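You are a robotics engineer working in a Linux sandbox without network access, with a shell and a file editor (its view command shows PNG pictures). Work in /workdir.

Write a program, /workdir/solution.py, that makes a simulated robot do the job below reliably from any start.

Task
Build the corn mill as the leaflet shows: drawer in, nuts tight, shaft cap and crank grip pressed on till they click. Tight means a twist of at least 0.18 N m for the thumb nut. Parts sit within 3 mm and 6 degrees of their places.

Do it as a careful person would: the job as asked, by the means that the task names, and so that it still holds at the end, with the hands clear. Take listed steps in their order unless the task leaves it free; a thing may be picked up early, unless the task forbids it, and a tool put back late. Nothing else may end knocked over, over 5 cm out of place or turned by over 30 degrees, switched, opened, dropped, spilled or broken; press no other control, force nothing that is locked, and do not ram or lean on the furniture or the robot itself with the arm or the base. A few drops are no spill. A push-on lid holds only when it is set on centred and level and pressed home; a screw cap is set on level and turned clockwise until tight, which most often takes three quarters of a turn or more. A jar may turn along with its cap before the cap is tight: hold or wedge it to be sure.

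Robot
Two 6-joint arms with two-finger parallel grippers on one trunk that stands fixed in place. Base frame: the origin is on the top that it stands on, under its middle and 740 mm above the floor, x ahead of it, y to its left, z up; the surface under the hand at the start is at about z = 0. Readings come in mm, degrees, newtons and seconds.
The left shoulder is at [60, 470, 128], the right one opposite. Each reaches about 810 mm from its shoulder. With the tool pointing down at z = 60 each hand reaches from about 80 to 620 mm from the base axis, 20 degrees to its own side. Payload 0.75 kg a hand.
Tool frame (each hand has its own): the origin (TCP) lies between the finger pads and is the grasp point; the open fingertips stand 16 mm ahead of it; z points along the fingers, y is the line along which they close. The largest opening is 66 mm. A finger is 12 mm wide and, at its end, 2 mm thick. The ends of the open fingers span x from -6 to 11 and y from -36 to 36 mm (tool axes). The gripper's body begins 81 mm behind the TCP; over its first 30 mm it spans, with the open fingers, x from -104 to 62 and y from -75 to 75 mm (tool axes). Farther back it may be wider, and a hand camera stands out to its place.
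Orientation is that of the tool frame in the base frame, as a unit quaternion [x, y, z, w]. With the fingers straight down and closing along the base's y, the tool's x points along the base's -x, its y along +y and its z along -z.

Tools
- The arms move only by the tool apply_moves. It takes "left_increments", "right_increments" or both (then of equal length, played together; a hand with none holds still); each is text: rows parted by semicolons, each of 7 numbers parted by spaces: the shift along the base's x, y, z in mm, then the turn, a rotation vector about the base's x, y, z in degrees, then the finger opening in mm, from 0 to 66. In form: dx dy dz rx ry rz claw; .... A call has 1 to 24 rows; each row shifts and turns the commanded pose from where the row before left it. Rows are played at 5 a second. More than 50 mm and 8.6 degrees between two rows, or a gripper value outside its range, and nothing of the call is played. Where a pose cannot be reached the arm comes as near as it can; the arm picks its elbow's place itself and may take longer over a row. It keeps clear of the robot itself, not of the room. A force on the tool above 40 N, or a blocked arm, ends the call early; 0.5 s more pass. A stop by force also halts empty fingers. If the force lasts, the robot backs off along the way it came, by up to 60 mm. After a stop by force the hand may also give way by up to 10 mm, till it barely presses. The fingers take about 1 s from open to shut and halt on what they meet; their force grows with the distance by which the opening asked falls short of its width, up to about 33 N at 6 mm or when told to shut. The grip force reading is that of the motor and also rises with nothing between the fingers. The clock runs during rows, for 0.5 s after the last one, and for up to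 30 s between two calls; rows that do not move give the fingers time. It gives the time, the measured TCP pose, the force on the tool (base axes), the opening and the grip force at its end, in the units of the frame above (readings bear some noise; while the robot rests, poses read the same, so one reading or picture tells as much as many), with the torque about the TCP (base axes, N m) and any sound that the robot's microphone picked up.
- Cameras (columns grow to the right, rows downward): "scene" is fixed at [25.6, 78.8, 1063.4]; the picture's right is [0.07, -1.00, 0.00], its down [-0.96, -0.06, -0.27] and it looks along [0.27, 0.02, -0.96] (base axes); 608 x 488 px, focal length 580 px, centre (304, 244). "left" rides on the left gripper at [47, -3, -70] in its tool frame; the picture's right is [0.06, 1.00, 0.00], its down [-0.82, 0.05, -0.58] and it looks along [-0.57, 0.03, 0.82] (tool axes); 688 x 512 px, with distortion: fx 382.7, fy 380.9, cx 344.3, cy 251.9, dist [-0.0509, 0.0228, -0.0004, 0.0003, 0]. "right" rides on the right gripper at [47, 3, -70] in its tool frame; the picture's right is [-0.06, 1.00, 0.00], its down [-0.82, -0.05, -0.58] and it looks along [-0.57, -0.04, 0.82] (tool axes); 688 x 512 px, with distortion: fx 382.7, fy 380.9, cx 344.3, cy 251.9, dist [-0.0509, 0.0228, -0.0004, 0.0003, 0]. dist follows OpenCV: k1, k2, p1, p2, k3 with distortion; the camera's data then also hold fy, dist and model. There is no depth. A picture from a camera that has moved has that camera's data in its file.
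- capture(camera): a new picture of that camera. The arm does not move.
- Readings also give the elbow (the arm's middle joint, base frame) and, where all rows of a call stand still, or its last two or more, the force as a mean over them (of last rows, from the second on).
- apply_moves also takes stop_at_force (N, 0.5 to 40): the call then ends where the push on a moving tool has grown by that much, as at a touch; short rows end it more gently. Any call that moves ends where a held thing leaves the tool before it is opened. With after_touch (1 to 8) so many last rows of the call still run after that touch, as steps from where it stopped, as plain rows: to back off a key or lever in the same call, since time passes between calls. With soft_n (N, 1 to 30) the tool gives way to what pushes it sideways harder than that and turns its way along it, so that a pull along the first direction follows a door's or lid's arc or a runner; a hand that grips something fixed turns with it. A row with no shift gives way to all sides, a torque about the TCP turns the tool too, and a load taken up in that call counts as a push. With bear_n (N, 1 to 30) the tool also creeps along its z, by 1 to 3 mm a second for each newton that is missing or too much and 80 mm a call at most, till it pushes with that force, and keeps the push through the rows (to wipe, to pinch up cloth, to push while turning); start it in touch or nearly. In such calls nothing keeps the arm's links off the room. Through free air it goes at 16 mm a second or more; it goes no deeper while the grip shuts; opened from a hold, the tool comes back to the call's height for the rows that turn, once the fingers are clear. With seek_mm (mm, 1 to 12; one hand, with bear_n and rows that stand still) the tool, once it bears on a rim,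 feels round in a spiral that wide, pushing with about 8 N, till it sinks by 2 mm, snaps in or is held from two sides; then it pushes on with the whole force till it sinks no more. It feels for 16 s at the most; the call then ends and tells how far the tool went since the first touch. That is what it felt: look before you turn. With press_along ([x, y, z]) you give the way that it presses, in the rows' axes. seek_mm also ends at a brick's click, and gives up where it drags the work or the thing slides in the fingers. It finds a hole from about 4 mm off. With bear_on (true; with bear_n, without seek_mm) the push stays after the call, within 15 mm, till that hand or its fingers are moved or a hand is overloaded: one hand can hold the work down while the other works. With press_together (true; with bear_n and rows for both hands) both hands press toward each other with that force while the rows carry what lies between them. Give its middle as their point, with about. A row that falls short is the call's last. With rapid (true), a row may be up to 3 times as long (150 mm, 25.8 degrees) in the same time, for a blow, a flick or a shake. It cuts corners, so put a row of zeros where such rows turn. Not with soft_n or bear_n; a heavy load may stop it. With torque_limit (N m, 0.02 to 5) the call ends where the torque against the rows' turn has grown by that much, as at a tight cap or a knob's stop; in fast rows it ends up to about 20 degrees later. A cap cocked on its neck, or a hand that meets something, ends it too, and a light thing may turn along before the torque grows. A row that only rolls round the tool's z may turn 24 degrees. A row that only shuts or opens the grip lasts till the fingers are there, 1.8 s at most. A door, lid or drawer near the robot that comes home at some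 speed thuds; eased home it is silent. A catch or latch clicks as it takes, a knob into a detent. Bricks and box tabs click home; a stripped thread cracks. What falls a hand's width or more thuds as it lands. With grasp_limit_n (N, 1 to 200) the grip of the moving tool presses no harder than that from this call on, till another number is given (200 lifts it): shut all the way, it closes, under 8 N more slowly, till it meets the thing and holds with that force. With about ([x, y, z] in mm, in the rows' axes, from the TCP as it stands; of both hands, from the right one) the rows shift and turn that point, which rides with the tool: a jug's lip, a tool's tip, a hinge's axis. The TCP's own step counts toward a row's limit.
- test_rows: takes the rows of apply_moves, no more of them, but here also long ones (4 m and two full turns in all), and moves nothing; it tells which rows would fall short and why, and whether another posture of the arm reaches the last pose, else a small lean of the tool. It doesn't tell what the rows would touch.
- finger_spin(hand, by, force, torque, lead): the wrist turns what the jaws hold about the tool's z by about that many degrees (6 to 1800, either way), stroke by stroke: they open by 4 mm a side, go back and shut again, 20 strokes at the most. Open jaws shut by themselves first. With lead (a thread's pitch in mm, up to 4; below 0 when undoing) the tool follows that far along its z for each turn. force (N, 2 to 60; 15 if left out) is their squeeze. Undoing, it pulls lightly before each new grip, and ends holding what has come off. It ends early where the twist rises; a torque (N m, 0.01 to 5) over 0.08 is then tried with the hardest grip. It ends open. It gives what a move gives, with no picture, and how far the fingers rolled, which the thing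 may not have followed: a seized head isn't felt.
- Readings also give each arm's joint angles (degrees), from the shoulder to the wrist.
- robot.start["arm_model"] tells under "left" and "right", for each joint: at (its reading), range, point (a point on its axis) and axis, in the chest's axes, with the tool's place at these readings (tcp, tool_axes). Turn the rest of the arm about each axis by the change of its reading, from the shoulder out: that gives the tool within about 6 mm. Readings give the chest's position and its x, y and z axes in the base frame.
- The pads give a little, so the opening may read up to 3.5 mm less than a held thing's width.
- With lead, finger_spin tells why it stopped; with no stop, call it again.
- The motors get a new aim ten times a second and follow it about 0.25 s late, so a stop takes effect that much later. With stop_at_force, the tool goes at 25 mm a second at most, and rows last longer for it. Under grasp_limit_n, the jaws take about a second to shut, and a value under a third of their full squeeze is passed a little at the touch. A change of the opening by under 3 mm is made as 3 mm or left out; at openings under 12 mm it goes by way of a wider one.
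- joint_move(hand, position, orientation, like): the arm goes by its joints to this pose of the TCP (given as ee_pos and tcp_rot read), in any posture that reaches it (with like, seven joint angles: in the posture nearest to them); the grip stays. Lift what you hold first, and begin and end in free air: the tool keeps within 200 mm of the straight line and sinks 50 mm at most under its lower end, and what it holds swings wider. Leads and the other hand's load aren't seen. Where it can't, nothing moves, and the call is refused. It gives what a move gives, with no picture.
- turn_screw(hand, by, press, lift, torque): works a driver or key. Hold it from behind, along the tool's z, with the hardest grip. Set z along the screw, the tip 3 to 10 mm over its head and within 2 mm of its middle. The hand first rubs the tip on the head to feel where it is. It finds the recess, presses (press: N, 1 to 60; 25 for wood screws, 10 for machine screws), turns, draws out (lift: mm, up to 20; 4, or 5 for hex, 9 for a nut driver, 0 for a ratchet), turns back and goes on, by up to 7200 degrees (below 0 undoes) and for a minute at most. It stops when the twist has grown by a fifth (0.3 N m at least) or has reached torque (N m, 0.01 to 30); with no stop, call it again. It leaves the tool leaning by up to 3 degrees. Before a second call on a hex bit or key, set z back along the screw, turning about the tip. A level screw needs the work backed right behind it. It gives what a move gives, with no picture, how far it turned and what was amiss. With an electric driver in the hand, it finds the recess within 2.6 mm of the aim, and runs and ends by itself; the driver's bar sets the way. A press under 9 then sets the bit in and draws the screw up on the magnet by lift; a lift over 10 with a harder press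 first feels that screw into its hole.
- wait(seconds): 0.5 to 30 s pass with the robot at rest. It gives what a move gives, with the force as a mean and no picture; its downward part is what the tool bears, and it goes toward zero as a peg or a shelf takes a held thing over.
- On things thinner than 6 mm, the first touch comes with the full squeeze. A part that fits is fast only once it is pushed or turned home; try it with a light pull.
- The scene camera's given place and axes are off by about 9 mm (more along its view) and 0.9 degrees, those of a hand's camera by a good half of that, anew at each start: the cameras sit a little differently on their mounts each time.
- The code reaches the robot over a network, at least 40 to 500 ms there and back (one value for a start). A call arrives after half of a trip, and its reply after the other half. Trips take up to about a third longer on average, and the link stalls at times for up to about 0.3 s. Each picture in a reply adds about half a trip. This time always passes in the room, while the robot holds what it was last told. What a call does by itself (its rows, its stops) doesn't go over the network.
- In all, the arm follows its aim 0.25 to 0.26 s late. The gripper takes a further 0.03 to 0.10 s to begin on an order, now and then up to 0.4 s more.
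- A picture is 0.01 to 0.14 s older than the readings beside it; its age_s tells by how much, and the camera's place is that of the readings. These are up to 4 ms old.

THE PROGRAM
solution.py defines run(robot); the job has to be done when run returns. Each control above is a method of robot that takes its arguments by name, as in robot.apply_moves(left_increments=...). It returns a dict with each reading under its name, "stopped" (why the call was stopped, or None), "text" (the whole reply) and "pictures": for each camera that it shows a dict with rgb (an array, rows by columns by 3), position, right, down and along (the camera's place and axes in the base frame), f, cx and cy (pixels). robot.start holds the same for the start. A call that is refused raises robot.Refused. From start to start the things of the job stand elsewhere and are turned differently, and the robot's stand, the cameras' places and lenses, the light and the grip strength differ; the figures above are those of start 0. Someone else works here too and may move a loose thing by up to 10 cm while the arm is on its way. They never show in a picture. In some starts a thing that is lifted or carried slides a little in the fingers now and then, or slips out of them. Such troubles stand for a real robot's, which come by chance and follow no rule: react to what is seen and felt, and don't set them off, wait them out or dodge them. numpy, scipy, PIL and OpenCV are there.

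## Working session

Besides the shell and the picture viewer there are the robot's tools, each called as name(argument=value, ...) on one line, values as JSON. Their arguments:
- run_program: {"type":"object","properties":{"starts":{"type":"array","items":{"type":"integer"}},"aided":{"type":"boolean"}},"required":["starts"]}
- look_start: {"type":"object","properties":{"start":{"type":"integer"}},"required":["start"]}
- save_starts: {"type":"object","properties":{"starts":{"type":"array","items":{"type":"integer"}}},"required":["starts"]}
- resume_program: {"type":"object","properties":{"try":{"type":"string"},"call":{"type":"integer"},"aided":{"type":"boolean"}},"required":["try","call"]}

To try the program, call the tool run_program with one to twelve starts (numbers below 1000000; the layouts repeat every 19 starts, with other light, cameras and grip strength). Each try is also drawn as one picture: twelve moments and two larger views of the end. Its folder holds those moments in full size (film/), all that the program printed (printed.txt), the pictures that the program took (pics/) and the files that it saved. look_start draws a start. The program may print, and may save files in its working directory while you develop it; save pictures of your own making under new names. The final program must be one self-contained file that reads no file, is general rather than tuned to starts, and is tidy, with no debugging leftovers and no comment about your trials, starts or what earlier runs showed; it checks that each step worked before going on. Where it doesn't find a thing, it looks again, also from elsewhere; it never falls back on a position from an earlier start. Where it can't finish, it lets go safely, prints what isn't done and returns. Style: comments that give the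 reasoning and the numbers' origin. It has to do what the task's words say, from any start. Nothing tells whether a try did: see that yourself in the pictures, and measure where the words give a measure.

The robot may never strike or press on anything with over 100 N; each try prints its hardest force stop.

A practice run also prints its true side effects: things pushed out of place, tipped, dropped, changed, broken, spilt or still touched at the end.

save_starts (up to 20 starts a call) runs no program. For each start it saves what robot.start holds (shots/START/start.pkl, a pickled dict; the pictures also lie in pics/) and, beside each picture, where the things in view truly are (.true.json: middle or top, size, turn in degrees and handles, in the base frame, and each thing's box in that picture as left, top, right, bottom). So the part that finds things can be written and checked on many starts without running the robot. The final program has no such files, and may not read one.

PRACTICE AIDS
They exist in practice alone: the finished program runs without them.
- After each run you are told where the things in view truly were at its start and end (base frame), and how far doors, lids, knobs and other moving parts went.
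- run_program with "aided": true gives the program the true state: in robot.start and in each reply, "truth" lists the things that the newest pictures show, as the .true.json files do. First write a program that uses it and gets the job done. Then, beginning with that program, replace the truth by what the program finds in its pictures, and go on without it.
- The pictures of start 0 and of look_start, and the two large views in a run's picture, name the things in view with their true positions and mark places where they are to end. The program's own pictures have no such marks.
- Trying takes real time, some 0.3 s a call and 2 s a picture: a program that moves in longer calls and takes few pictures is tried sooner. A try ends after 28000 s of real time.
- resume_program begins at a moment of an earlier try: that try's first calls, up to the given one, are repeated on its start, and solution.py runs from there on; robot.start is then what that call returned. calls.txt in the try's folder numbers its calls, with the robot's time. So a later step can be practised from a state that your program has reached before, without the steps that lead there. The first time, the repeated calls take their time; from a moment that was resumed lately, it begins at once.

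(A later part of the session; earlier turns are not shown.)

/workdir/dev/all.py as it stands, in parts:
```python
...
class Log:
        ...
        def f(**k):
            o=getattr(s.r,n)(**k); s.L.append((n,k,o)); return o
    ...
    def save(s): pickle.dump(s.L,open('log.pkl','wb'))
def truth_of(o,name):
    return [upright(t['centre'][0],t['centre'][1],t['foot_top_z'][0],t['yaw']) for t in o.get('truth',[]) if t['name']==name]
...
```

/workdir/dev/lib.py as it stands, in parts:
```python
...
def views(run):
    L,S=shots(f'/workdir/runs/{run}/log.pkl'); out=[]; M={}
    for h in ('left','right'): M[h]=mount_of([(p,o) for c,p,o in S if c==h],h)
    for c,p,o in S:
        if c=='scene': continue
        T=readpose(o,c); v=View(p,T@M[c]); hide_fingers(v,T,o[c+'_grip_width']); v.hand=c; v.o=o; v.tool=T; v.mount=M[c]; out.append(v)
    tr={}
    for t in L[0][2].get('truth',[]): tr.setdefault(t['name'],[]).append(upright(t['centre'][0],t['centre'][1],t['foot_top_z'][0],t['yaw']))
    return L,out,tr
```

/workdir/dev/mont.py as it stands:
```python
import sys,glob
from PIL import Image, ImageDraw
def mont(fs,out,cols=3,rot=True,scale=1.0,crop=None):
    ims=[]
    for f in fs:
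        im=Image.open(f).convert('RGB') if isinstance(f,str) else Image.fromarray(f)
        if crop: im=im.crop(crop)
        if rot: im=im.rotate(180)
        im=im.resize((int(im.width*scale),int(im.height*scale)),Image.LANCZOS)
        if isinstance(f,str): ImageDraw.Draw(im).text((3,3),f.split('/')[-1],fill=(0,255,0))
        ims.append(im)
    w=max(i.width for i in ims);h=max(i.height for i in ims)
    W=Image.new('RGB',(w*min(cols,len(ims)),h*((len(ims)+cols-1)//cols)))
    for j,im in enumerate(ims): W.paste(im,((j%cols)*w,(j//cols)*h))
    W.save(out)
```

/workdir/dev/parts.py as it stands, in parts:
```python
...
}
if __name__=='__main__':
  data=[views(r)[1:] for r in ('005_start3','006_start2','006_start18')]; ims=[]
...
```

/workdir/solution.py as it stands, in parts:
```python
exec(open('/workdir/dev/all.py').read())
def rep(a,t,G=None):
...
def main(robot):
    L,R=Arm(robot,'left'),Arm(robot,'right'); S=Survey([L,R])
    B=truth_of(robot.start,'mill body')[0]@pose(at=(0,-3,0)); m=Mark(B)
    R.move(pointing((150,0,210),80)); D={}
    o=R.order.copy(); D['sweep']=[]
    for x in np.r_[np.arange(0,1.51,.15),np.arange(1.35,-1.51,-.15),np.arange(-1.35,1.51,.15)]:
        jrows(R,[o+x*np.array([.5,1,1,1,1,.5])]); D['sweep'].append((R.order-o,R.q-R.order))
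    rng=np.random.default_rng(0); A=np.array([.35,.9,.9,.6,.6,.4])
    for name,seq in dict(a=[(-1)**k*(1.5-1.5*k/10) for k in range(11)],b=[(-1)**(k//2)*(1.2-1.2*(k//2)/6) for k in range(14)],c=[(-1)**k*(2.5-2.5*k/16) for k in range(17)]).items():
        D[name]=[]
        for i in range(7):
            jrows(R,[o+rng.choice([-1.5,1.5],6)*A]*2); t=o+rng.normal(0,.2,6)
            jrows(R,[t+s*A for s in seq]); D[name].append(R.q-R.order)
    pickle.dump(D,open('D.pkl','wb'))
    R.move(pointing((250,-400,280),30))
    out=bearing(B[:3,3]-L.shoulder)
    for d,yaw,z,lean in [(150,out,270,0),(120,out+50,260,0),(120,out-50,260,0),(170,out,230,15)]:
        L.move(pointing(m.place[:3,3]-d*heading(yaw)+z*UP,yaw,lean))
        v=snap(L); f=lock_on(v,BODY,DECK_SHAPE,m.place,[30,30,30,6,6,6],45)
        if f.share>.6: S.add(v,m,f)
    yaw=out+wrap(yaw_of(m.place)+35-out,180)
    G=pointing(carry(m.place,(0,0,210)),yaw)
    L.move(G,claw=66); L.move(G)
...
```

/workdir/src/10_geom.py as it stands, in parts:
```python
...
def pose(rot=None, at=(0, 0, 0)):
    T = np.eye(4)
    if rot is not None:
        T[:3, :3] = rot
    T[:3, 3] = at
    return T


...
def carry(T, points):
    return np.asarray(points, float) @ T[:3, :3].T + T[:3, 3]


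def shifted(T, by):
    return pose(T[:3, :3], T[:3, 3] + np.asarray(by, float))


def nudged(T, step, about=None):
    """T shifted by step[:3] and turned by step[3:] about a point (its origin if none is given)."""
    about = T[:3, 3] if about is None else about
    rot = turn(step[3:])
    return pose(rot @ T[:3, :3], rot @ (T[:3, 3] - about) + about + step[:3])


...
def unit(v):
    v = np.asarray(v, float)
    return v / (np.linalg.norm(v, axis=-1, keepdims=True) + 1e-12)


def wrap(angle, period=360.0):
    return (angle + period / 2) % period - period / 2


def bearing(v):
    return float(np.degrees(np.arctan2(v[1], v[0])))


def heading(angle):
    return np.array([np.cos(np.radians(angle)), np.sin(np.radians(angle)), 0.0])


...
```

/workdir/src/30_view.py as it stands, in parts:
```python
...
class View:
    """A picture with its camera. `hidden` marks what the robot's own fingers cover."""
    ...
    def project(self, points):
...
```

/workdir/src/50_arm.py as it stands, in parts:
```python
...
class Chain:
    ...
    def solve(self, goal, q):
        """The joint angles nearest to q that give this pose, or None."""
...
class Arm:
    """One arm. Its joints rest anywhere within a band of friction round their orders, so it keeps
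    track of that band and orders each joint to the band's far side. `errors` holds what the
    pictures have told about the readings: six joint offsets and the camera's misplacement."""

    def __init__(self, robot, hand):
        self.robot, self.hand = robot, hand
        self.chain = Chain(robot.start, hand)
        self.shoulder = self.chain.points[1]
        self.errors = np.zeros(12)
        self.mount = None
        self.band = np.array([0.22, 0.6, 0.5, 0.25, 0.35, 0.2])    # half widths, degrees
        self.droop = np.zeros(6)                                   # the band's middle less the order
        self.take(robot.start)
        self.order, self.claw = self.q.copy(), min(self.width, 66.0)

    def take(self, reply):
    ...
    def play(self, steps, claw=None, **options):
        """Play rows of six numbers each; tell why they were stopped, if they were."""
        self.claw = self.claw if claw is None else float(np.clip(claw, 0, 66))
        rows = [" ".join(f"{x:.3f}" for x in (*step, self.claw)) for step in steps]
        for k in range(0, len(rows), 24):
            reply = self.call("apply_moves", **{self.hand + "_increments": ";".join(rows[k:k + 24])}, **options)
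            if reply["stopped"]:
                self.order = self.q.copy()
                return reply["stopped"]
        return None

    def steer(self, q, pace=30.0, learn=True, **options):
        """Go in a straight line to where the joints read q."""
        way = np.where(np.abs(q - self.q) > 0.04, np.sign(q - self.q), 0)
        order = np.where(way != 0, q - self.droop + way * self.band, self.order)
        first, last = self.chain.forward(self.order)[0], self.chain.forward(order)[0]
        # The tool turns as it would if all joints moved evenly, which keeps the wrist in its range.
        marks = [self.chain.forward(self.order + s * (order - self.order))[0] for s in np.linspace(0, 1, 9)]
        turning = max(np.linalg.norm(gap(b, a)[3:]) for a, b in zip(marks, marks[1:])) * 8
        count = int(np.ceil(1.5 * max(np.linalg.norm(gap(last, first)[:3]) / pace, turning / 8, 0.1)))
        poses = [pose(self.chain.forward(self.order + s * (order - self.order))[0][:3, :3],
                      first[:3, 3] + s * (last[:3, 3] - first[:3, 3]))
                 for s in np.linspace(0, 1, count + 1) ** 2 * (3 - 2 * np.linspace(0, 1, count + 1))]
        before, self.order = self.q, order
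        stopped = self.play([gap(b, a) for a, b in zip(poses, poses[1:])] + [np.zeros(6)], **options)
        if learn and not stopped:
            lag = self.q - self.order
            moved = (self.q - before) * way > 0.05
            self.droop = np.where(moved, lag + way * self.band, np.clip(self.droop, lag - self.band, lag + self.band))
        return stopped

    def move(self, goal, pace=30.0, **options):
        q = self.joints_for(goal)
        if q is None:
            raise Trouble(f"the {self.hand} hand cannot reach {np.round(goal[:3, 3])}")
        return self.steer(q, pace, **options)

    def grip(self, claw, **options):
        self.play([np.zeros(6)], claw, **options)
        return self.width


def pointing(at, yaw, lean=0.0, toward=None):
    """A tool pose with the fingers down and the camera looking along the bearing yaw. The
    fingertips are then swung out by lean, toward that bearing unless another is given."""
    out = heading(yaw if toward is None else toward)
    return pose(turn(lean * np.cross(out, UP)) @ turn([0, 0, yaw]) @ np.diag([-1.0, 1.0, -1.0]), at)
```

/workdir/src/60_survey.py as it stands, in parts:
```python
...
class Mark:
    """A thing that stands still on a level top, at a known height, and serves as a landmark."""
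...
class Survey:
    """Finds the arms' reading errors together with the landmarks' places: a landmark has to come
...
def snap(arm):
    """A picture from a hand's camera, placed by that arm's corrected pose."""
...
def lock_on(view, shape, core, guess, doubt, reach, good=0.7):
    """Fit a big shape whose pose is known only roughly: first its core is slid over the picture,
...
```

```bash
cd /workdir; cat > dev/lag.py <<'E'
exec(open('/workdir/dev/all.py').read())
def replay(run,h):
    Lg=pickle.load(open(f'/workdir/runs/{run}/log.pkl','rb'))
    class Rb: start=Lg[0][2]
    a=Arm(Rb,h); C=a.read.copy(); qc=a.q.copy(); out=[]
    for i,(n,k,o) in enumerate(Lg):
        if n!='apply_moves' or h+'_increments' not in k: continue
        rows=np.array([[float(x) for x in r.split()] for r in k[h+'_increments'].split(';')])
        for r in rows: C=nudged(C,r[:6]); qc=a.chain.solve(C,qc)
        a.take(o)
        if o['stopped']: C=a.read.copy(); qc=a.q.copy()
        out.append((i,len(rows),qc.copy(),a.q.copy(),a.force.copy()))
    return out
if __name__=='__main__':
  for run in ('009_start2','009_start18'):
    O=replay(run,'right'); sw=[o for o in O if o[1]==1]
    print(run,sw[0][3])
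    for o in sw[8:52:2]: print(o[2]-sw[0][2],o[3]-sw[0][2], o[3]-o[2])
    for n in (11,14):
        e=np.array([o[3]-o[2] for o in O if o[1]==n]); print(n,len(e),e.mean(0),e.std(0))
E
python3 dev/lag.py
```

```text
009_start2 [78.96 25.25 58.13  0.68 97.05 -0.9 ]
[0.6 1.2 1.2 1.2 1.2 0.6] [0.25 0.52 1.55 1.91 1.11 0.56] [-0.35 -0.68  0.35  0.71 -0.09 -0.04]
[0.75 1.5  1.5  1.5  1.5  0.75] [0.36 1.15 1.73 2.31 1.82 0.86] [-0.39 -0.35  0.23  0.81  0.32  0.11]
[0.6 1.2 1.2 1.2 1.2 0.6] [0.37 1.21 1.66 2.11 1.38 0.66] [-0.24  0.01  0.46  0.92  0.18  0.06]
[0.45 0.9  0.9  0.9  0.9  0.45] [0.34 1.22 0.77 1.9  1.69 0.66] [-0.11  0.32 -0.13  1.01  0.79  0.21]
[0.3 0.6 0.6 0.6 0.6 0.3] [0.18 1.18 0.19 1.58 1.53 0.46] [-0.12  0.58 -0.41  0.98  0.93  0.16]
[0.15 0.3  0.3  0.3  0.3  0.15] [-0.05  1.21  0.29  1.41  0.65  0.16] [-0.2   0.91 -0.01  1.11  0.35  0.01]
[ 0.  0. -0. -0.  0. -0.] [-0.24  1.16  0.29  1.21  0.48 -0.14] [-0.24  1.16  0.29  1.21  0.48 -0.14]
[-0.15 -0.3  -0.3  -0.3  -0.3  -0.15] [-0.33  1.06 -0.43  0.78  0.07 -0.34] [-0.18  1.36 -0.13  1.08  0.36 -0.19]
[-0.3 -0.6 -0.6 -0.6 -0.6 -0.3] [-0.44  0.79 -0.46  0.41  0.01 -0.44] [-0.14  1.39  0.14  1.01  0.61 -0.14]
[-0.45 -0.9  -0.9  -0.9  -0.9  -0.45] [-0.69  0.38 -0.65  0.39 -0.28 -0.74] [-0.24  1.28  0.25  1.29  0.62 -0.29]
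[-0.6 -1.2 -1.2 -1.2 -1.2 -0.6] [-0.79  0.04 -1.01 -0.21 -0.62 -0.74] [-0.19  1.24  0.19  0.99  0.58 -0.14]
[-0.75 -1.5  -1.5  -1.5  -1.5  -0.75] [-0.79 -0.23 -1.3  -0.61 -0.92 -0.94] [-0.04  1.27  0.2   0.89  0.58 -0.19]
[-0.6 -1.2 -1.2 -1.2 -1.2 -0.6] [-0.8  -0.31 -1.34 -0.51 -0.87 -0.94] [-0.2   0.89 -0.14  0.68  0.33 -0.34]
[-0.45 -0.9  -0.9  -0.9  -0.9  -0.45] [-0.78 -0.34 -1.01  0.09 -0.72 -0.94] [-0.33  0.56 -0.11  0.99  0.18 -0.49]
[-0.3 -0.6 -0.6 -0.6 -0.6 -0.3] [-0.72 -0.33 -0.61  0.12 -0.13 -0.34] [-0.42  0.27 -0.01  0.72  0.47 -0.04]
[-0.15 -0.3  -0.3  -0.3  -0.3  -0.15] [-0.52 -0.35 -0.09  0.42 -0.19 -0.14] [-0.37 -0.05  0.21  0.72  0.11  0.01]
[ 0.  0. -0. -0.  0. -0.] [-0.44 -0.33  0.2   0.81  0.08 -0.04] [-0.44 -0.33  0.2   0.81  0.08 -0.04]
[0.15 0.3  0.3  0.3  0.3  0.15] [-0.18  0.09  0.51  1.09  0.68  0.16] [-0.33 -0.21  0.21  0.79  0.38  0.01]
[0.3 0.6 0.6 0.6 0.6 0.3] [-0.12  0.23  0.48  1.42  0.79  0.16] [-0.42 -0.37 -0.12  0.82  0.19 -0.14]
[0.45 0.9  0.9  0.9  0.9  0.45] [0.07 0.75 0.95 1.62 1.33 0.46] [-0.38 -0.15  0.05  0.72  0.43  0.01]
[0.6 1.2 1.2 1.2 1.2 0.6] [0.21 0.78 1.27 1.89 1.25 0.66] [-0.39 -0.42  0.07  0.69  0.05  0.06]
[0.75 1.5  1.5  1.5  1.5  0.75] [0.44 0.97 1.51 2.2  1.69 0.76] [-0.31 -0.53  0.01  0.7   0.19  0.01]
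11 7 [-0.22  0.49  0.09  0.79  0.19 -0.05] [0.06 0.19 0.26 0.06 0.2  0.11]
14 7 [-0.16  0.39  0.27  0.72  0.27 -0.  ] [0.06 0.15 0.21 0.03 0.19 0.09]
009_start18 [78.91 25.46 57.97  0.7  96.79 -1.1 ]
[0.6 1.2 1.2 1.2 1.2 0.6] [0.19 0.99 0.95 1.83 1.48 0.46] [-0.41 -0.21 -0.25  0.63  0.28 -0.14]
[0.75 1.5  1.5  1.5  1.5  0.75] [0.3  1.37 1.16 2.13 2.04 0.66] [-0.45 -0.12 -0.34  0.63  0.55 -0.09]
[0.6 1.2 1.2 1.2 1.2 0.6] [0.29 1.44 1.15 2.03 2.05 0.66] [-0.31  0.24 -0.05  0.83  0.85  0.06]
[0.45 0.9  0.9  0.9  0.9  0.45] [0.2  1.46 0.99 2.03 1.38 0.56] [-0.25  0.56  0.09  1.13  0.48  0.11]
[0.3 0.6 0.6 0.6 0.6 0.3] [0.09 1.44 0.57 1.68 1.37 0.46] [-0.21  0.84 -0.03  1.09  0.77  0.16]
[0.15 0.3  0.3  0.3  0.3  0.15] [-0.04  1.43  0.51  1.42  0.91  0.26] [-0.19  1.13  0.2   1.12  0.61  0.11]
[ 0.  0. -0. -0.  0. -0.] [-0.14  1.36  0.12  0.82  0.51  0.06] [-0.14  1.36  0.12  0.82  0.51  0.06]
[-0.15 -0.3  -0.3  -0.3  -0.3  -0.15] [-0.33  1.09 -0.19  0.62  0.19 -0.24] [-0.18  1.39  0.11  0.92  0.49 -0.08]
[-0.3 -0.6 -0.6 -0.6 -0.6 -0.3] [-0.45  0.93 -0.75  0.31  0.16 -0.54] [-0.15  1.53 -0.14  0.91  0.76 -0.23]
[-0.45 -0.9  -0.9  -0.9  -0.9  -0.45] [-0.64  0.57 -1.15  0.21 -0.17 -0.64] [-0.19  1.47 -0.25  1.11  0.73 -0.18]
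[-0.6 -1.2 -1.2 -1.2 -1.2 -0.6] [-0.83  0.29 -1.61 -0.08 -0.27 -0.94] [-0.23  1.49 -0.41  1.12  0.93 -0.33]
[-0.75 -1.5  -1.5  -1.49 -1.5  -0.75] [-0.95  0.14 -1.95 -0.39 -0.75 -1.04] [-0.2   1.64 -0.45  1.1   0.75 -0.28]
[-0.6 -1.2 -1.2 -1.2 -1.2 -0.6] [-0.95 -0.05 -1.76 -0.49 -0.86 -1.04] [-0.35  1.15 -0.56  0.71  0.34 -0.43]
[-0.45 -0.9  -0.9  -0.9  -0.9  -0.45] [-0.84 -0.13 -1.46 -0.18 -0.51 -0.94] [-0.39  0.77 -0.56  0.71  0.39 -0.48]
[-0.3 -0.6 -0.6 -0.6 -0.6 -0.3] [-0.7  -0.12 -1.16 -0.01 -0.03 -0.74] [-0.4   0.48 -0.56  0.59  0.57 -0.43]
[-0.15 -0.3  -0.3  -0.3  -0.3  -0.15] [-0.57 -0.1  -0.91  0.3   0.32 -0.54] [-0.42  0.2  -0.61  0.6   0.62 -0.38]
[ 0.  0. -0. -0.  0. -0.] [-0.5   0.04 -0.4   0.59  0.6  -0.34] [-0.5   0.04 -0.4   0.59  0.6  -0.34]
[0.15 0.3  0.3  0.3  0.3  0.15] [-0.38  0.11 -0.1   0.9   0.71 -0.24] [-0.53 -0.19 -0.4   0.6   0.41 -0.39]
[0.3 0.6 0.6 0.6 0.6 0.3] [-0.04  0.28  0.26  1.21  0.74  0.16] [-0.34 -0.32 -0.34  0.61  0.14 -0.14]
[0.45 0.9  0.9  0.9  0.9  0.45] [0.06 0.76 0.85 1.51 1.14 0.26] [-0.39 -0.14 -0.05  0.61  0.24 -0.19]
[0.6 1.2 1.2 1.2 1.2 0.6] [0.1  0.95 0.91 1.83 1.31 0.36] [-0.5  -0.25 -0.29  0.63  0.12 -0.24]
[0.75 1.5  1.5  1.5  1.5  0.75] [0.24 1.25 1.36 2.31 1.66 0.66] [-0.51 -0.25 -0.14  0.81  0.16 -0.09]
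11 7 [-0.27  0.75 -0.22  0.81  0.48 -0.14] [0.05 0.26 0.15 0.06 0.13 0.09]
14 7 [-0.22  0.72 -0.26  0.72  0.34 -0.22] [0.04 0.05 0.15 0.09 0.1  0.07]
```

```bash
cd /workdir; python3 - <<'E'
s=open('src/50_arm.py').read()
s=s.replace("np.array([0.22, 0.6, 0.5, 0.25, 0.35, 0.2])","np.array([0.1, 0.7, 0.1, 0.15, 0.15, 0.1])")
s=s.replace("""            self.droop = np.where(moved, lag + way * self.band, np.clip(self.droop, lag - self.band, lag + self.band))
""","""            middle = np.where(moved, lag + way * self.band, np.clip(self.droop, lag - self.band, lag + self.band))
            # After a long move the load is a new one; after a short one half the miss is chance.
            self.droop += (middle - self.droop) * (1.0 if np.abs(q - before).max() > 6 else 0.5)
""")
open('src/50_arm.py','w').write(s)
s=open('solution.py').read()
i=s.index("    R.move(pointing((150,0,210),80))"); j=s.index("    R.move(pointing((250,-400,280),30))")
s=s[:i]+"""    rng=np.random.default_rng(0); E=[]
    for i in range(5):
        G=pointing(np.array((150,0,210))+rng.normal(0,1,3)*(8,8,15),80); e=[]
        for k in range(5): R.move(G); e.append(gap(R.tool,G)[:3])
        for k in range(4): G=shifted(G,(0,0,-3)); R.move(G); e.append(gap(R.tool,G)[:3])
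        E.append(e)
    E=np.array(E); print(np.sqrt((E**2).mean(0)).T)
"""+s[j:]
open('solution.py','w').write(s)
E
```

```text
(no output)
```

run_program(starts=[2], aided=true)

```text
start 2: the program ran to its end; ended at 101 s after 75 calls; force stops 0; side effects: none; picture: runs/010_start2/film.png
truly, at the start (base frame, mm): mill body middle [351.0, 132.0, 92.0], turned -78.0 degrees; meal drawer middle [427.0, 425.0, 29.0], turned -91.0 degrees; burr spring middle [260.0, -130.0, 11.0], turned -90.0 degrees; burr shaft middle [470.0, -130.0, 67.0], turned -90.0 degrees; ring burr middle [470.0, -192.0, 24.0], turned -90.0 degrees; hopper middle [252.0, 459.0, 36.0], turned 158.0 degrees; brass pillar middle [345.0, -65.0, 43.0], turned -90.0 degrees; brass pillar middle [405.0, -65.0, 43.0], turned -90.0 degrees; mill bridge middle [415.0, 315.0, 10.0], turned -91.0 degrees; shaft collar middle [470.0, -65.0, 15.0], turned -90.0 degrees; crank middle [363.0, -196.0, 16.0], turned -90.0 degrees; thumb nut middle [325.0, -130.0, 12.0], turned -90.0 degrees; thumb nut middle [390.0, -130.0, 12.0], turned -90.0 degrees; crank grip middle [270.0, -65.0, 23.0], turned -90.0 degrees; shaft cap middle [271.0, 328.0, 13.0], turned -91.0 degrees; mill burr tray middle [370.0, -130.0, 10.0], turned -90.0 degrees
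truly, at the end (base frame, mm): mill body middle [330.0, 139.0, 92.0], turned -71.0 degrees; meal drawer middle [427.0, 425.0, 29.0], turned -91.0 degrees; burr spring middle [260.0, -130.0, 11.0], turned -90.0 degrees; burr shaft middle [470.0, -130.0, 67.0], turned -90.0 degrees; ring burr middle [470.0, -192.0, 24.0], turned -90.0 degrees; hopper middle [252.0, 459.0, 36.0], turned 158.0 degrees; brass pillar middle [345.0, -65.0, 43.0], turned -90.0 degrees; brass pillar middle [405.0, -65.0, 43.0], turned -90.0 degrees; mill bridge middle [415.0, 315.0, 10.0], turned -91.0 degrees; shaft collar middle [470.0, -65.0, 15.0], turned -90.0 degrees; crank middle [363.0, -196.0, 16.0], turned -90.0 degrees; thumb nut middle [325.0, -130.0, 12.0], turned -90.0 degrees; thumb nut middle [390.0, -130.0, 12.0], turned -90.0 degrees; crank grip middle [270.0, -65.0, 23.0], turned -90.0 degrees; shaft cap middle [271.0, 328.0, 13.0], turned -91.0 degrees; dishcloth middle [322.0, -471.0, 18.0], its own corners [[313.0, -383.0, 3.0], [255.0, -506.0, 1.0], [365.0, -566.0, 1.0], [408.0, -357.0, 1.0]], 29% lying open
[[1.   0.83 0.8  0.72 0.57 0.85 0.58 0.52 0.35]
 [1.16 0.85 0.55 0.55 0.43 0.76 0.44 0.56 0.32]
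 [2.78 1.25 0.73 0.64 0.89 0.83 0.95 1.37 1.41]]
None None None None None at [-0.75 -0.91  0.75 -0.12 -0.08 -0.17] F [ 0.4 -1.6  2.9] [0.3, 0.11, 0.0] w 66.1 [([351.0, 132.0, 92.0], -78.0, 0)]
grip [ 0.27  0.43 -0.33 -0.02  0.1   0.1 ] F [-3.9  5.   4.1] [-0.25, -0.1, 0.02] w 61.6 [([351.0, 132.0, 92.0], -78.0, 0)]
None turn [ 0.37  0.43 -0.33 -0.02  0.09  3.11] F [-5.1  5.5  2.1] [-0.08, -0.48, 0.58] w 61.6 [([351.0, 132.0, 92.0], -78.0, 0)]
None turn [ 0.17  0.61 -0.31 -0.02  0.24  5.6 ] F [-7.3  6.2  2.2] [-0.1, -0.48, 0.9] w 61.6 [([351.0, 132.0, 92.0], -78.0, 0)]
None turn [-0.95  1.8  -0.1   0.41  0.52  5.86] F [ 0.4 -3.9 -1.8] [-0.24, -0.24, 0.98] w 61.9 [([351.0, 132.0, 92.0], -78.0, 0)]
None turn [-2.44  5.16 -0.18  0.93  0.99  4.3 ] F [-3.1  0.2  2.5] [0.04, -0.42, 0.71] w 60.5 [([351.0, 132.0, 92.0], -78.0, 0)]
None turn [-2.64  6.83  0.03  1.27  1.22  5.81] F [-12.5  13.3  10.2] [0.0, -0.48, 0.93] w 59.9 [([352.0, 132.0, 92.0], -78.0, 0)]
None pull [ 5.    7.39 -0.11  0.82  0.8   4.46] F [ 5.7 -3.8  1.9] [0.28, 0.26, 0.62] w 59.9 [([352.0, 132.0, 92.0], -78.0, 0)]
None pull [12.64  7.96 -0.27  0.33  0.29  3.57] F [13.8 -8.5 -2.2] [0.03, 0.47, 0.46] w 59.6 [([352.0, 132.0, 92.0], -78.0, 0)]
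None pull [23.49 10.   -0.06 -0.41 -0.48  3.87] F [ 21.3 -13.1  -4.7] [-0.03, 0.63, 0.41] w 59.1 [([350.0, 133.0, 92.0], -78.0, 0)]
None pull [32.14 22.69  0.45  1.   -0.85  3.45] F [14.8  0.5  0.5] [0.15, 0.25, -0.04] w 51.5 [([332.0, 139.0, 92.0], -72.0, 0)]
```

```bash
cd /workdir; cat > solution.py <<'E'
exec(open('/workdir/dev/all.py').read())
def rep(a,t,G=None):
    tr=[(t['centre'],t['yaw'],t['tilt']) for t in a.reply['truth'] if t['name']=='mill body']
    print(t,np.round(gap(a.tool,G),0),'F',a.force,'w',a.width,*tr)
def run(robot):
    robot=Log(robot)
    try: main(robot)
    finally: robot.save()
def main(robot):
    L,R=Arm(robot,'left'),Arm(robot,'right'); S=Survey([L,R])
    B=truth_of(robot.start,'mill body')[0]@pose(at=(0,-3,0)); m=Mark(B)
    R.move(pointing((250,-400,280),30))
    out=bearing(B[:3,3]-L.shoulder); far=np.linalg.norm((B[:3,3]-L.shoulder)[:2])
    for d,yaw,z,lean in [(170,out,270,0),(150,out+40,250,5),(150,out-40,250,5),(170,out,230,15)]:
        L.move(pointing(m.place[:3,3]-d*heading(yaw)+z*UP,yaw,lean+10*(far>540),out))
        v=snap(L); f=lock_on(v,BODY,DECK_SHAPE,m.place,[30,30,30,6,6,6],45)
        if f.share>.6: S.add(v,m,f)
    W=np.array((200,85,0.)) if B[1,3]<80 else np.array((250,170,0.))
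    way=W-m.place[:3,3]; yaw=out+wrap(bearing(way)+90-out,180); lean=15*(far>540)
    G=pointing(carry(m.place,(0,0,105)),yaw,lean,out)
    L.move(nudged(pointing(carry(m.place,(0,0,205)),yaw,lean+15*(far>540),out),np.zeros(6)),claw=24)
    for z in (60,30,12,6,2,0): print(L.move(shifted(G,(0,0,z)),10),end=' ')
    rep(L,'at',G); snap(L)
    L.grip(0); rep(L,'grip',G); n=np.linalg.norm(way)
    for d in np.r_[10,20,30,np.arange(55,n+25,25)]:
        G3=shifted(G,unit(way)*d+(0,0,3)); print(L.move(G3,8,learn=False),end=' '); rep(L,'pull',G3)
    L.move(L.tool,learn=False); L.grip(30); L.move(shifted(L.tool,(0,0,110)),15); snap(L)
E
```

```text
(no output)
```

run_program(starts=[4,14], aided=true)

```text
start 4: the program ran to its end; ended at 67 s after 35 calls; force stops 3, the hardest at 40 N; side effects: none; picture: runs/011_start4/film.png
truly, at the start (base frame, mm): mill body middle [433.0, -9.0, 92.0], turned 102.0 degrees; meal drawer middle [429.0, 330.0, 29.0], turned -90.0 degrees; burr spring middle [267.0, -236.0, 11.0], turned -88.0 degrees; burr shaft middle [476.0, -228.0, 67.0], turned -88.0 degrees; ring burr middle [479.0, -290.0, 24.0], turned -88.0 degrees; hopper middle [154.0, 320.0, 32.0], turned 138.0 degrees; brass pillar middle [349.0, -168.0, 43.0], turned -88.0 degrees; brass pillar middle [409.0, -166.0, 43.0], turned -88.0 degrees; mill bridge middle [420.0, 220.0, 10.0], turned -90.0 degrees; shaft collar middle [474.0, -163.0, 15.0], turned -88.0 degrees; crank middle [371.0, -298.0, 16.0], turned -88.0 degrees; thumb nut middle [331.0, -233.0, 12.0], turned -88.0 degrees; thumb nut middle [396.0, -231.0, 12.0], turned -88.0 degrees; crank grip middle [274.0, -171.0, 23.0], turned -88.0 degrees; shaft cap middle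 [275.0, 230.0, 13.0], turned -90.0 degrees; mill burr tray middle [376.0, -232.0, 10.0], turned -88.0 degrees
truly, at the end (base frame, mm): mill body middle [204.0, 96.0, 97.0], turned 106.0 degrees; meal drawer middle [429.0, 330.0, 29.0], turned -90.0 degrees; burr spring middle [267.0, -236.0, 11.0], turned -88.0 degrees; burr shaft middle [476.0, -228.0, 67.0], turned -88.0 degrees; ring burr middle [479.0, -290.0, 24.0], turned -88.0 degrees; hopper middle [154.0, 320.0, 32.0], turned 138.0 degrees; brass pillar middle [349.0, -168.0, 43.0], turned -88.0 degrees; brass pillar middle [409.0, -166.0, 43.0], turned -88.0 degrees; mill bridge middle [420.0, 220.0, 10.0], turned -90.0 degrees; shaft collar middle [474.0, -163.0, 15.0], turned -88.0 degrees; crank middle [371.0, -298.0, 16.0], turned -88.0 degrees; thumb nut middle [331.0, -233.0, 12.0], turned -88.0 degrees; thumb nut middle [396.0, -231.0, 12.0], turned -88.0 degrees; crank grip middle [274.0, -171.0, 23.0], turned -88.0 degrees; dishcloth middle [323.0, -570.0, 18.0], its own corners [[313.0, -483.0, 3.0], [255.0, -606.0, 1.0], [365.0, -666.0, 1.0], [408.0, -456.0, 1.0]], 29% lying open; mill burr tray middle [376.0, -232.0, 10.0], turned -88.0 degrees
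None None None None None None at [-0.  0. -1.  0.  0.  0.] F [ 1.3 -2.3  1.6] w 24.0 ([433.0, -9.0, 92.0], 102.0, 0)
grip [-3.  1. -1.  0.  0.  0.] F [-7.8  8.4  0.8] w 10.0 ([433.0, -9.0, 92.0], 102.0, 0)
stopped in row 5 (left hand): the force on the tool passed its limit at 40 N (the readings are from after the stop); the commanded pose is now the measured one pull [ 7.  1. -4. -0. -0.  1.] F [-8.7 10.5 -1.6] w 10.0 ([434.0, -5.0, 92.0], 105.0, 0)
stopped in row 7 (left hand): the force on the tool passed its limit at 40 N (the readings are from after the stop); the commanded pose is now the measured one pull [16.  4. -4. -0. -0.  2.] F [ 2.2 -2.1 -1.2] w 10.3 ([433.0, 1.0, 92.0], 108.0, 0)
stopped in row 8 (left hand): the force on the tool passed its limit at 40 N (the readings are from after the stop); the commanded pose is now the measured one pull [23. 12. -4.  0. -1.  3.] F [-9.1 13.5 -3.8] w 10.3 ([431.0, 12.0, 92.0], 113.0, 0)
None pull [26. 12.  2.  0. -1.  3.] F [ 24.5 -22.1  -6.8] w 9.5 ([411.0, 21.0, 97.0], 118.0, 5)
None pull [21.  5.  6. -0. -1.  2.] F [ 23.5 -22.8  -4.5] w 8.9 ([383.0, 24.0, 100.0], 115.0, 8)
None pull [20.  5.  7. -0. -2.  2.] F [ 20.6 -22.1  -5.9] w 8.9 ([360.0, 33.0, 101.0], 114.0, 10)
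None pull [15.  1.  8. -0. -1.  2.] F [ 18.2 -21.   -6.9] w 8.6 ([331.0, 39.0, 101.0], 109.0, 11)
None pull [17.  1.  9. -1. -1.  2.] F [ 17.7 -20.9  -6.2] w 8.4 ([311.0, 49.0, 102.0], 108.0, 13)
None pull [19.  2. 10. -0. -2.  2.] F [ 17.  -18.4  -6. ] w 8.4 ([289.0, 59.0, 102.0], 108.0, 13)
None pull [18.  1. 10. -0. -2.  2.] F [ 14.1 -16.   -6. ] w 8.4 ([266.0, 67.0, 102.0], 108.0, 13)
None pull [18.  0. 10. -1. -2.  2.] F [ 13.6 -16.8  -7.4] w 8.4 ([242.0, 76.0, 102.0], 108.0, 13)
None pull [16. -2. 11. -1. -2.  2.] F [ 13.7 -17.6  -7.9] w 8.4 ([217.0, 84.0, 102.0], 107.0, 13)
None pull [14. -2. 11. -1. -2.  2.] F [ 11.6 -17.1  -7.8] w 8.4 ([192.0, 93.0, 102.0], 107.0, 13)

start 14: the program ran to its end; ended at 56 s after 32 calls; force stops 0; side effects: none; picture: runs/011_start14/film.png
truly, at the start (base frame, mm): mill body middle [435.0, 102.0, 92.0], turned 2.0 degrees; meal drawer middle [429.0, 430.0, 29.0], turned -90.0 degrees; burr spring middle [259.0, -118.0, 11.0], turned -91.0 degrees; burr shaft middle [469.0, -121.0, 67.0], turned -91.0 degrees; ring burr middle [468.0, -183.0, 24.0], turned -91.0 degrees; hopper middle [263.0, 455.0, 36.0], turned 50.0 degrees; brass pillar middle [345.0, -55.0, 43.0], turned -91.0 degrees; brass pillar middle [405.0, -55.0, 43.0], turned -91.0 degrees; mill bridge middle [420.0, 320.0, 10.0], turned -90.0 degrees; shaft collar middle [470.0, -56.0, 15.0], turned -91.0 degrees; crank middle [361.0, -186.0, 16.0], turned -91.0 degrees; thumb nut middle [324.0, -119.0, 12.0], turned -91.0 degrees; thumb nut middle [389.0, -120.0, 12.0], turned -91.0 degrees; crank grip middle [270.0, -54.0, 23.0], turned -91.0 degrees; shaft cap middle [275.0, 330.0, 13.0], turned -90.0 degrees; mill burr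 tray middle [369.0, -120.0, 10.0], turned -91.0 degrees
truly, at the end (base frame, mm): mill body middle [255.0, 187.0, 92.0], turned 1.0 degrees; meal drawer middle [429.0, 430.0, 29.0], turned -90.0 degrees; burr spring middle [259.0, -118.0, 11.0], turned -91.0 degrees; burr shaft middle [469.0, -121.0, 67.0], turned -91.0 degrees; ring burr middle [468.0, -183.0, 24.0], turned -91.0 degrees; hopper middle [263.0, 455.0, 36.0], turned 50.0 degrees; brass pillar middle [405.0, -55.0, 43.0], turned -91.0 degrees; mill bridge middle [420.0, 320.0, 10.0], turned -90.0 degrees; shaft collar middle [470.0, -56.0, 15.0], turned -91.0 degrees; crank middle [361.0, -186.0, 16.0], turned -91.0 degrees; thumb nut middle [389.0, -120.0, 12.0], turned -91.0 degrees; dishcloth middle [323.0, -470.0, 18.0], its own corners [[313.0, -383.0, 3.0], [255.0, -506.0, 1.0], [365.0, -566.0, 1.0], [408.0, -356.0, 1.0]], 29% lying open; mill drawer tray middle [370.0, 390.0, 6.0], turned -90.0 degrees; mill burr tray middle [369.0, -120.0, 10.0], turned -91.0 degrees
None None None None None None at [-0.  0.  0.  0.  0.  0.] F [0.  1.8 3.1] w 23.9 ([435.0, 102.0, 92.0], 2.0, 0)
grip [-0.  1. -3.  0.  0.  0.] F [-9.3 10.5  0.6] w 7.8 ([435.0, 102.0, 92.0], 2.0, 0)
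None pull [ 7. -2. -6. -0. -0.  0.] F [ 24.6 -24.5  -1.5] w 7.8 ([433.0, 104.0, 92.0], 2.0, 0)
None pull [ 7.  0. -6. -0. -0. -0.] F [ 24.  -23.2  -2.7] w 7.8 ([424.0, 109.0, 92.0], 1.0, 0)
None pull [ 7.  2. -5.  0. -0. -1.] F [ 24.2 -22.3  -2.9] w 7.8 ([415.0, 114.0, 92.0], -1.0, 0)
None pull [10.  5. -5.  0. -1. -1.] F [ 23.5 -19.6  -3.8] w 7.8 ([394.0, 127.0, 92.0], -1.0, 0)
None pull [12.  7. -5.  0. -0. -1.] F [ 22.7 -19.3  -4.4] w 7.8 ([373.0, 139.0, 92.0], -1.0, 0)
None pull [14.  9. -5.  0. -1.  1.] F [ 20.9 -16.3  -7.6] w 7.8 ([352.0, 151.0, 92.0], 1.0, 0)
None pull [15. 10. -5.  0. -1.  1.] F [ 18.1 -14.1  -8. ] w 7.8 ([330.0, 161.0, 92.0], 2.0, 0)
None pull [13.  9. -5.  0. -0.  1.] F [ 19.7 -15.4  -9.1] w 7.8 ([305.0, 170.0, 92.0], 2.0, 0)
None pull [13.  8. -5.  0. -0.  1.] F [ 17.1 -12.2  -9.9] w 7.8 ([281.0, 179.0, 92.0], 2.0, 0)
None pull [11.  8. -4.  0. -0.  1.] F [ 16.8 -15.6  -8.7] w 7.8 ([256.0, 188.0, 92.0], 2.0, 0)
```

```bash
cd /workdir
ls -la --time-style=full-iso runs/011_start4/{solution.py,log.pkl,film.png} runs/011_start14/{solution.py,log.pkl,film.png} | awk '{print $7,$9}'; ls runs/011_start14/film; python3 - <<'E'
import sys; sys.path.insert(0,'/workdir/dev')
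import cv2,glob,numpy as np
from mont import mont
f=sorted(glob.glob('/workdir/runs/008_start2/film/*'))
ims=[cv2.imread(x)[:,:,::-1] for x in f]
print(ims[0].shape)
g=lambda im,x0,y0,x1,y1: cv2.resize((255*(im[y0:y1,x0:x1]/255)**.5).astype('uint8'),None,fx=2.2,fy=2.2,interpolation=cv2.INTER_CUBIC)
mont([g(ims[0],190,0,420,260),g(ims[0],378,0,608,260),g(ims[4],190,60,420,320),g(ims[8],120,60,350,320),g(ims[11],120,10,350,270)],'/tmp/a.png',cols=3,rot=False)
E
```

```text
00:00:00.000000000 runs/011_start14/film.png
09:17:25.188338441 runs/011_start14/log.pkl
09:16:17.295941140 runs/011_start14/solution.py
00:00:00.000000000 runs/011_start4/film.png
09:17:41.512337744 runs/011_start4/log.pkl
09:16:17.587040429 runs/011_start4/solution.py
00_0s.png
01_6s.png
02_14s.png
03_21s.png
04_27s.png
05_32s.png
06_32s.png
07_38s.png
08_44s.png
09_49s.png
10_55s.png
11_56s.png
(400, 640, 3)
```

View /tmp/a.png

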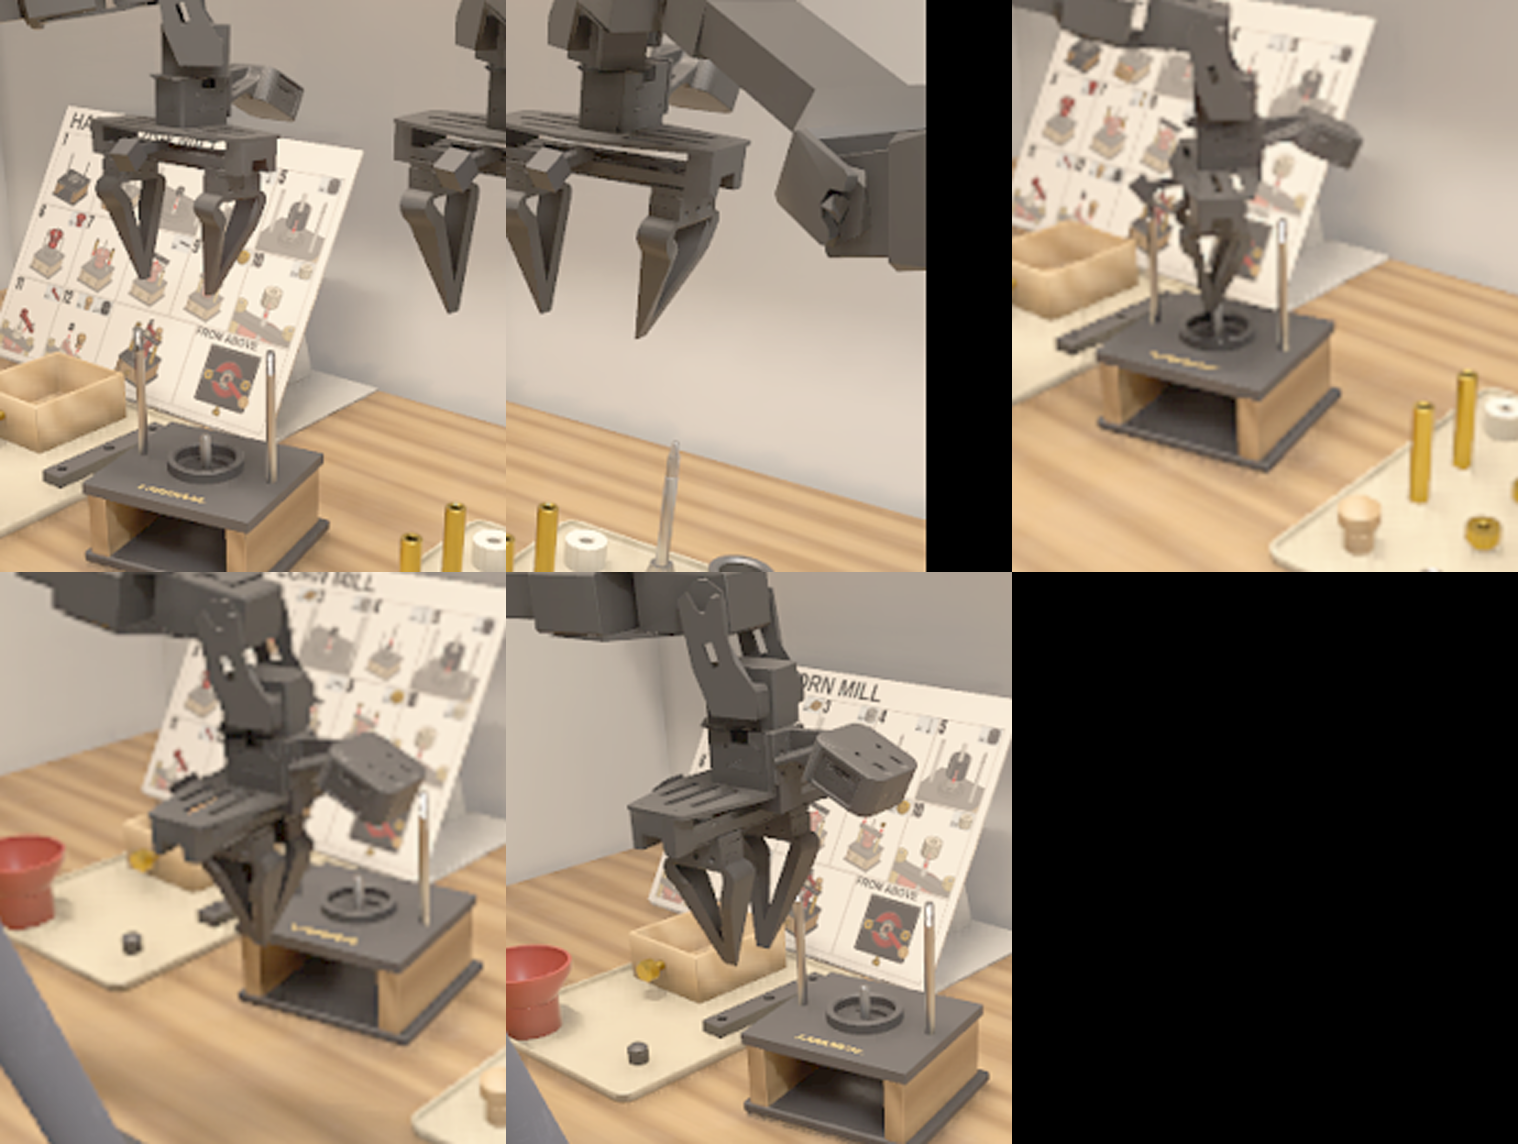

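```bash
cd /workdir; cat > /tmp/top.py <<'E'
exec(open('/workdir/dev/all.py').read())
ims=[]
for s in (0,1,6,7,10,11,12,17):
    st=pickle.load(open(f'shots/{s}/start.pkl','rb')); v=View(st['pictures']['scene'])
    X,Y=np.meshgrid(np.arange(720,-150,-2.),np.arange(640,-420,-2.),indexing='ij')
    px=v.project(np.dstack([X,Y,0*X])).astype('float32')
    im=(255*(cv2.remap(v.rgb,px,None,cv2.INTER_LINEAR)/255)**.7).astype('uint8')
    for x in range(-100,701,100):
        for y in range(-400,601,100): cv2.drawMarker(im,((640-y)//2,(720-x)//2),(0,0,255) if x==500 or y==0 else (0,255,255),cv2.MARKER_CROSS,6)
    cv2.putText(im,str(s),(5,20),0,.7,(255,0,0),2); ims.append(im)
mont(ims[:6],'/tmp/a.png',cols=3,rot=False)
E
python3 /tmp/top.py
```

```text
(no output)
```

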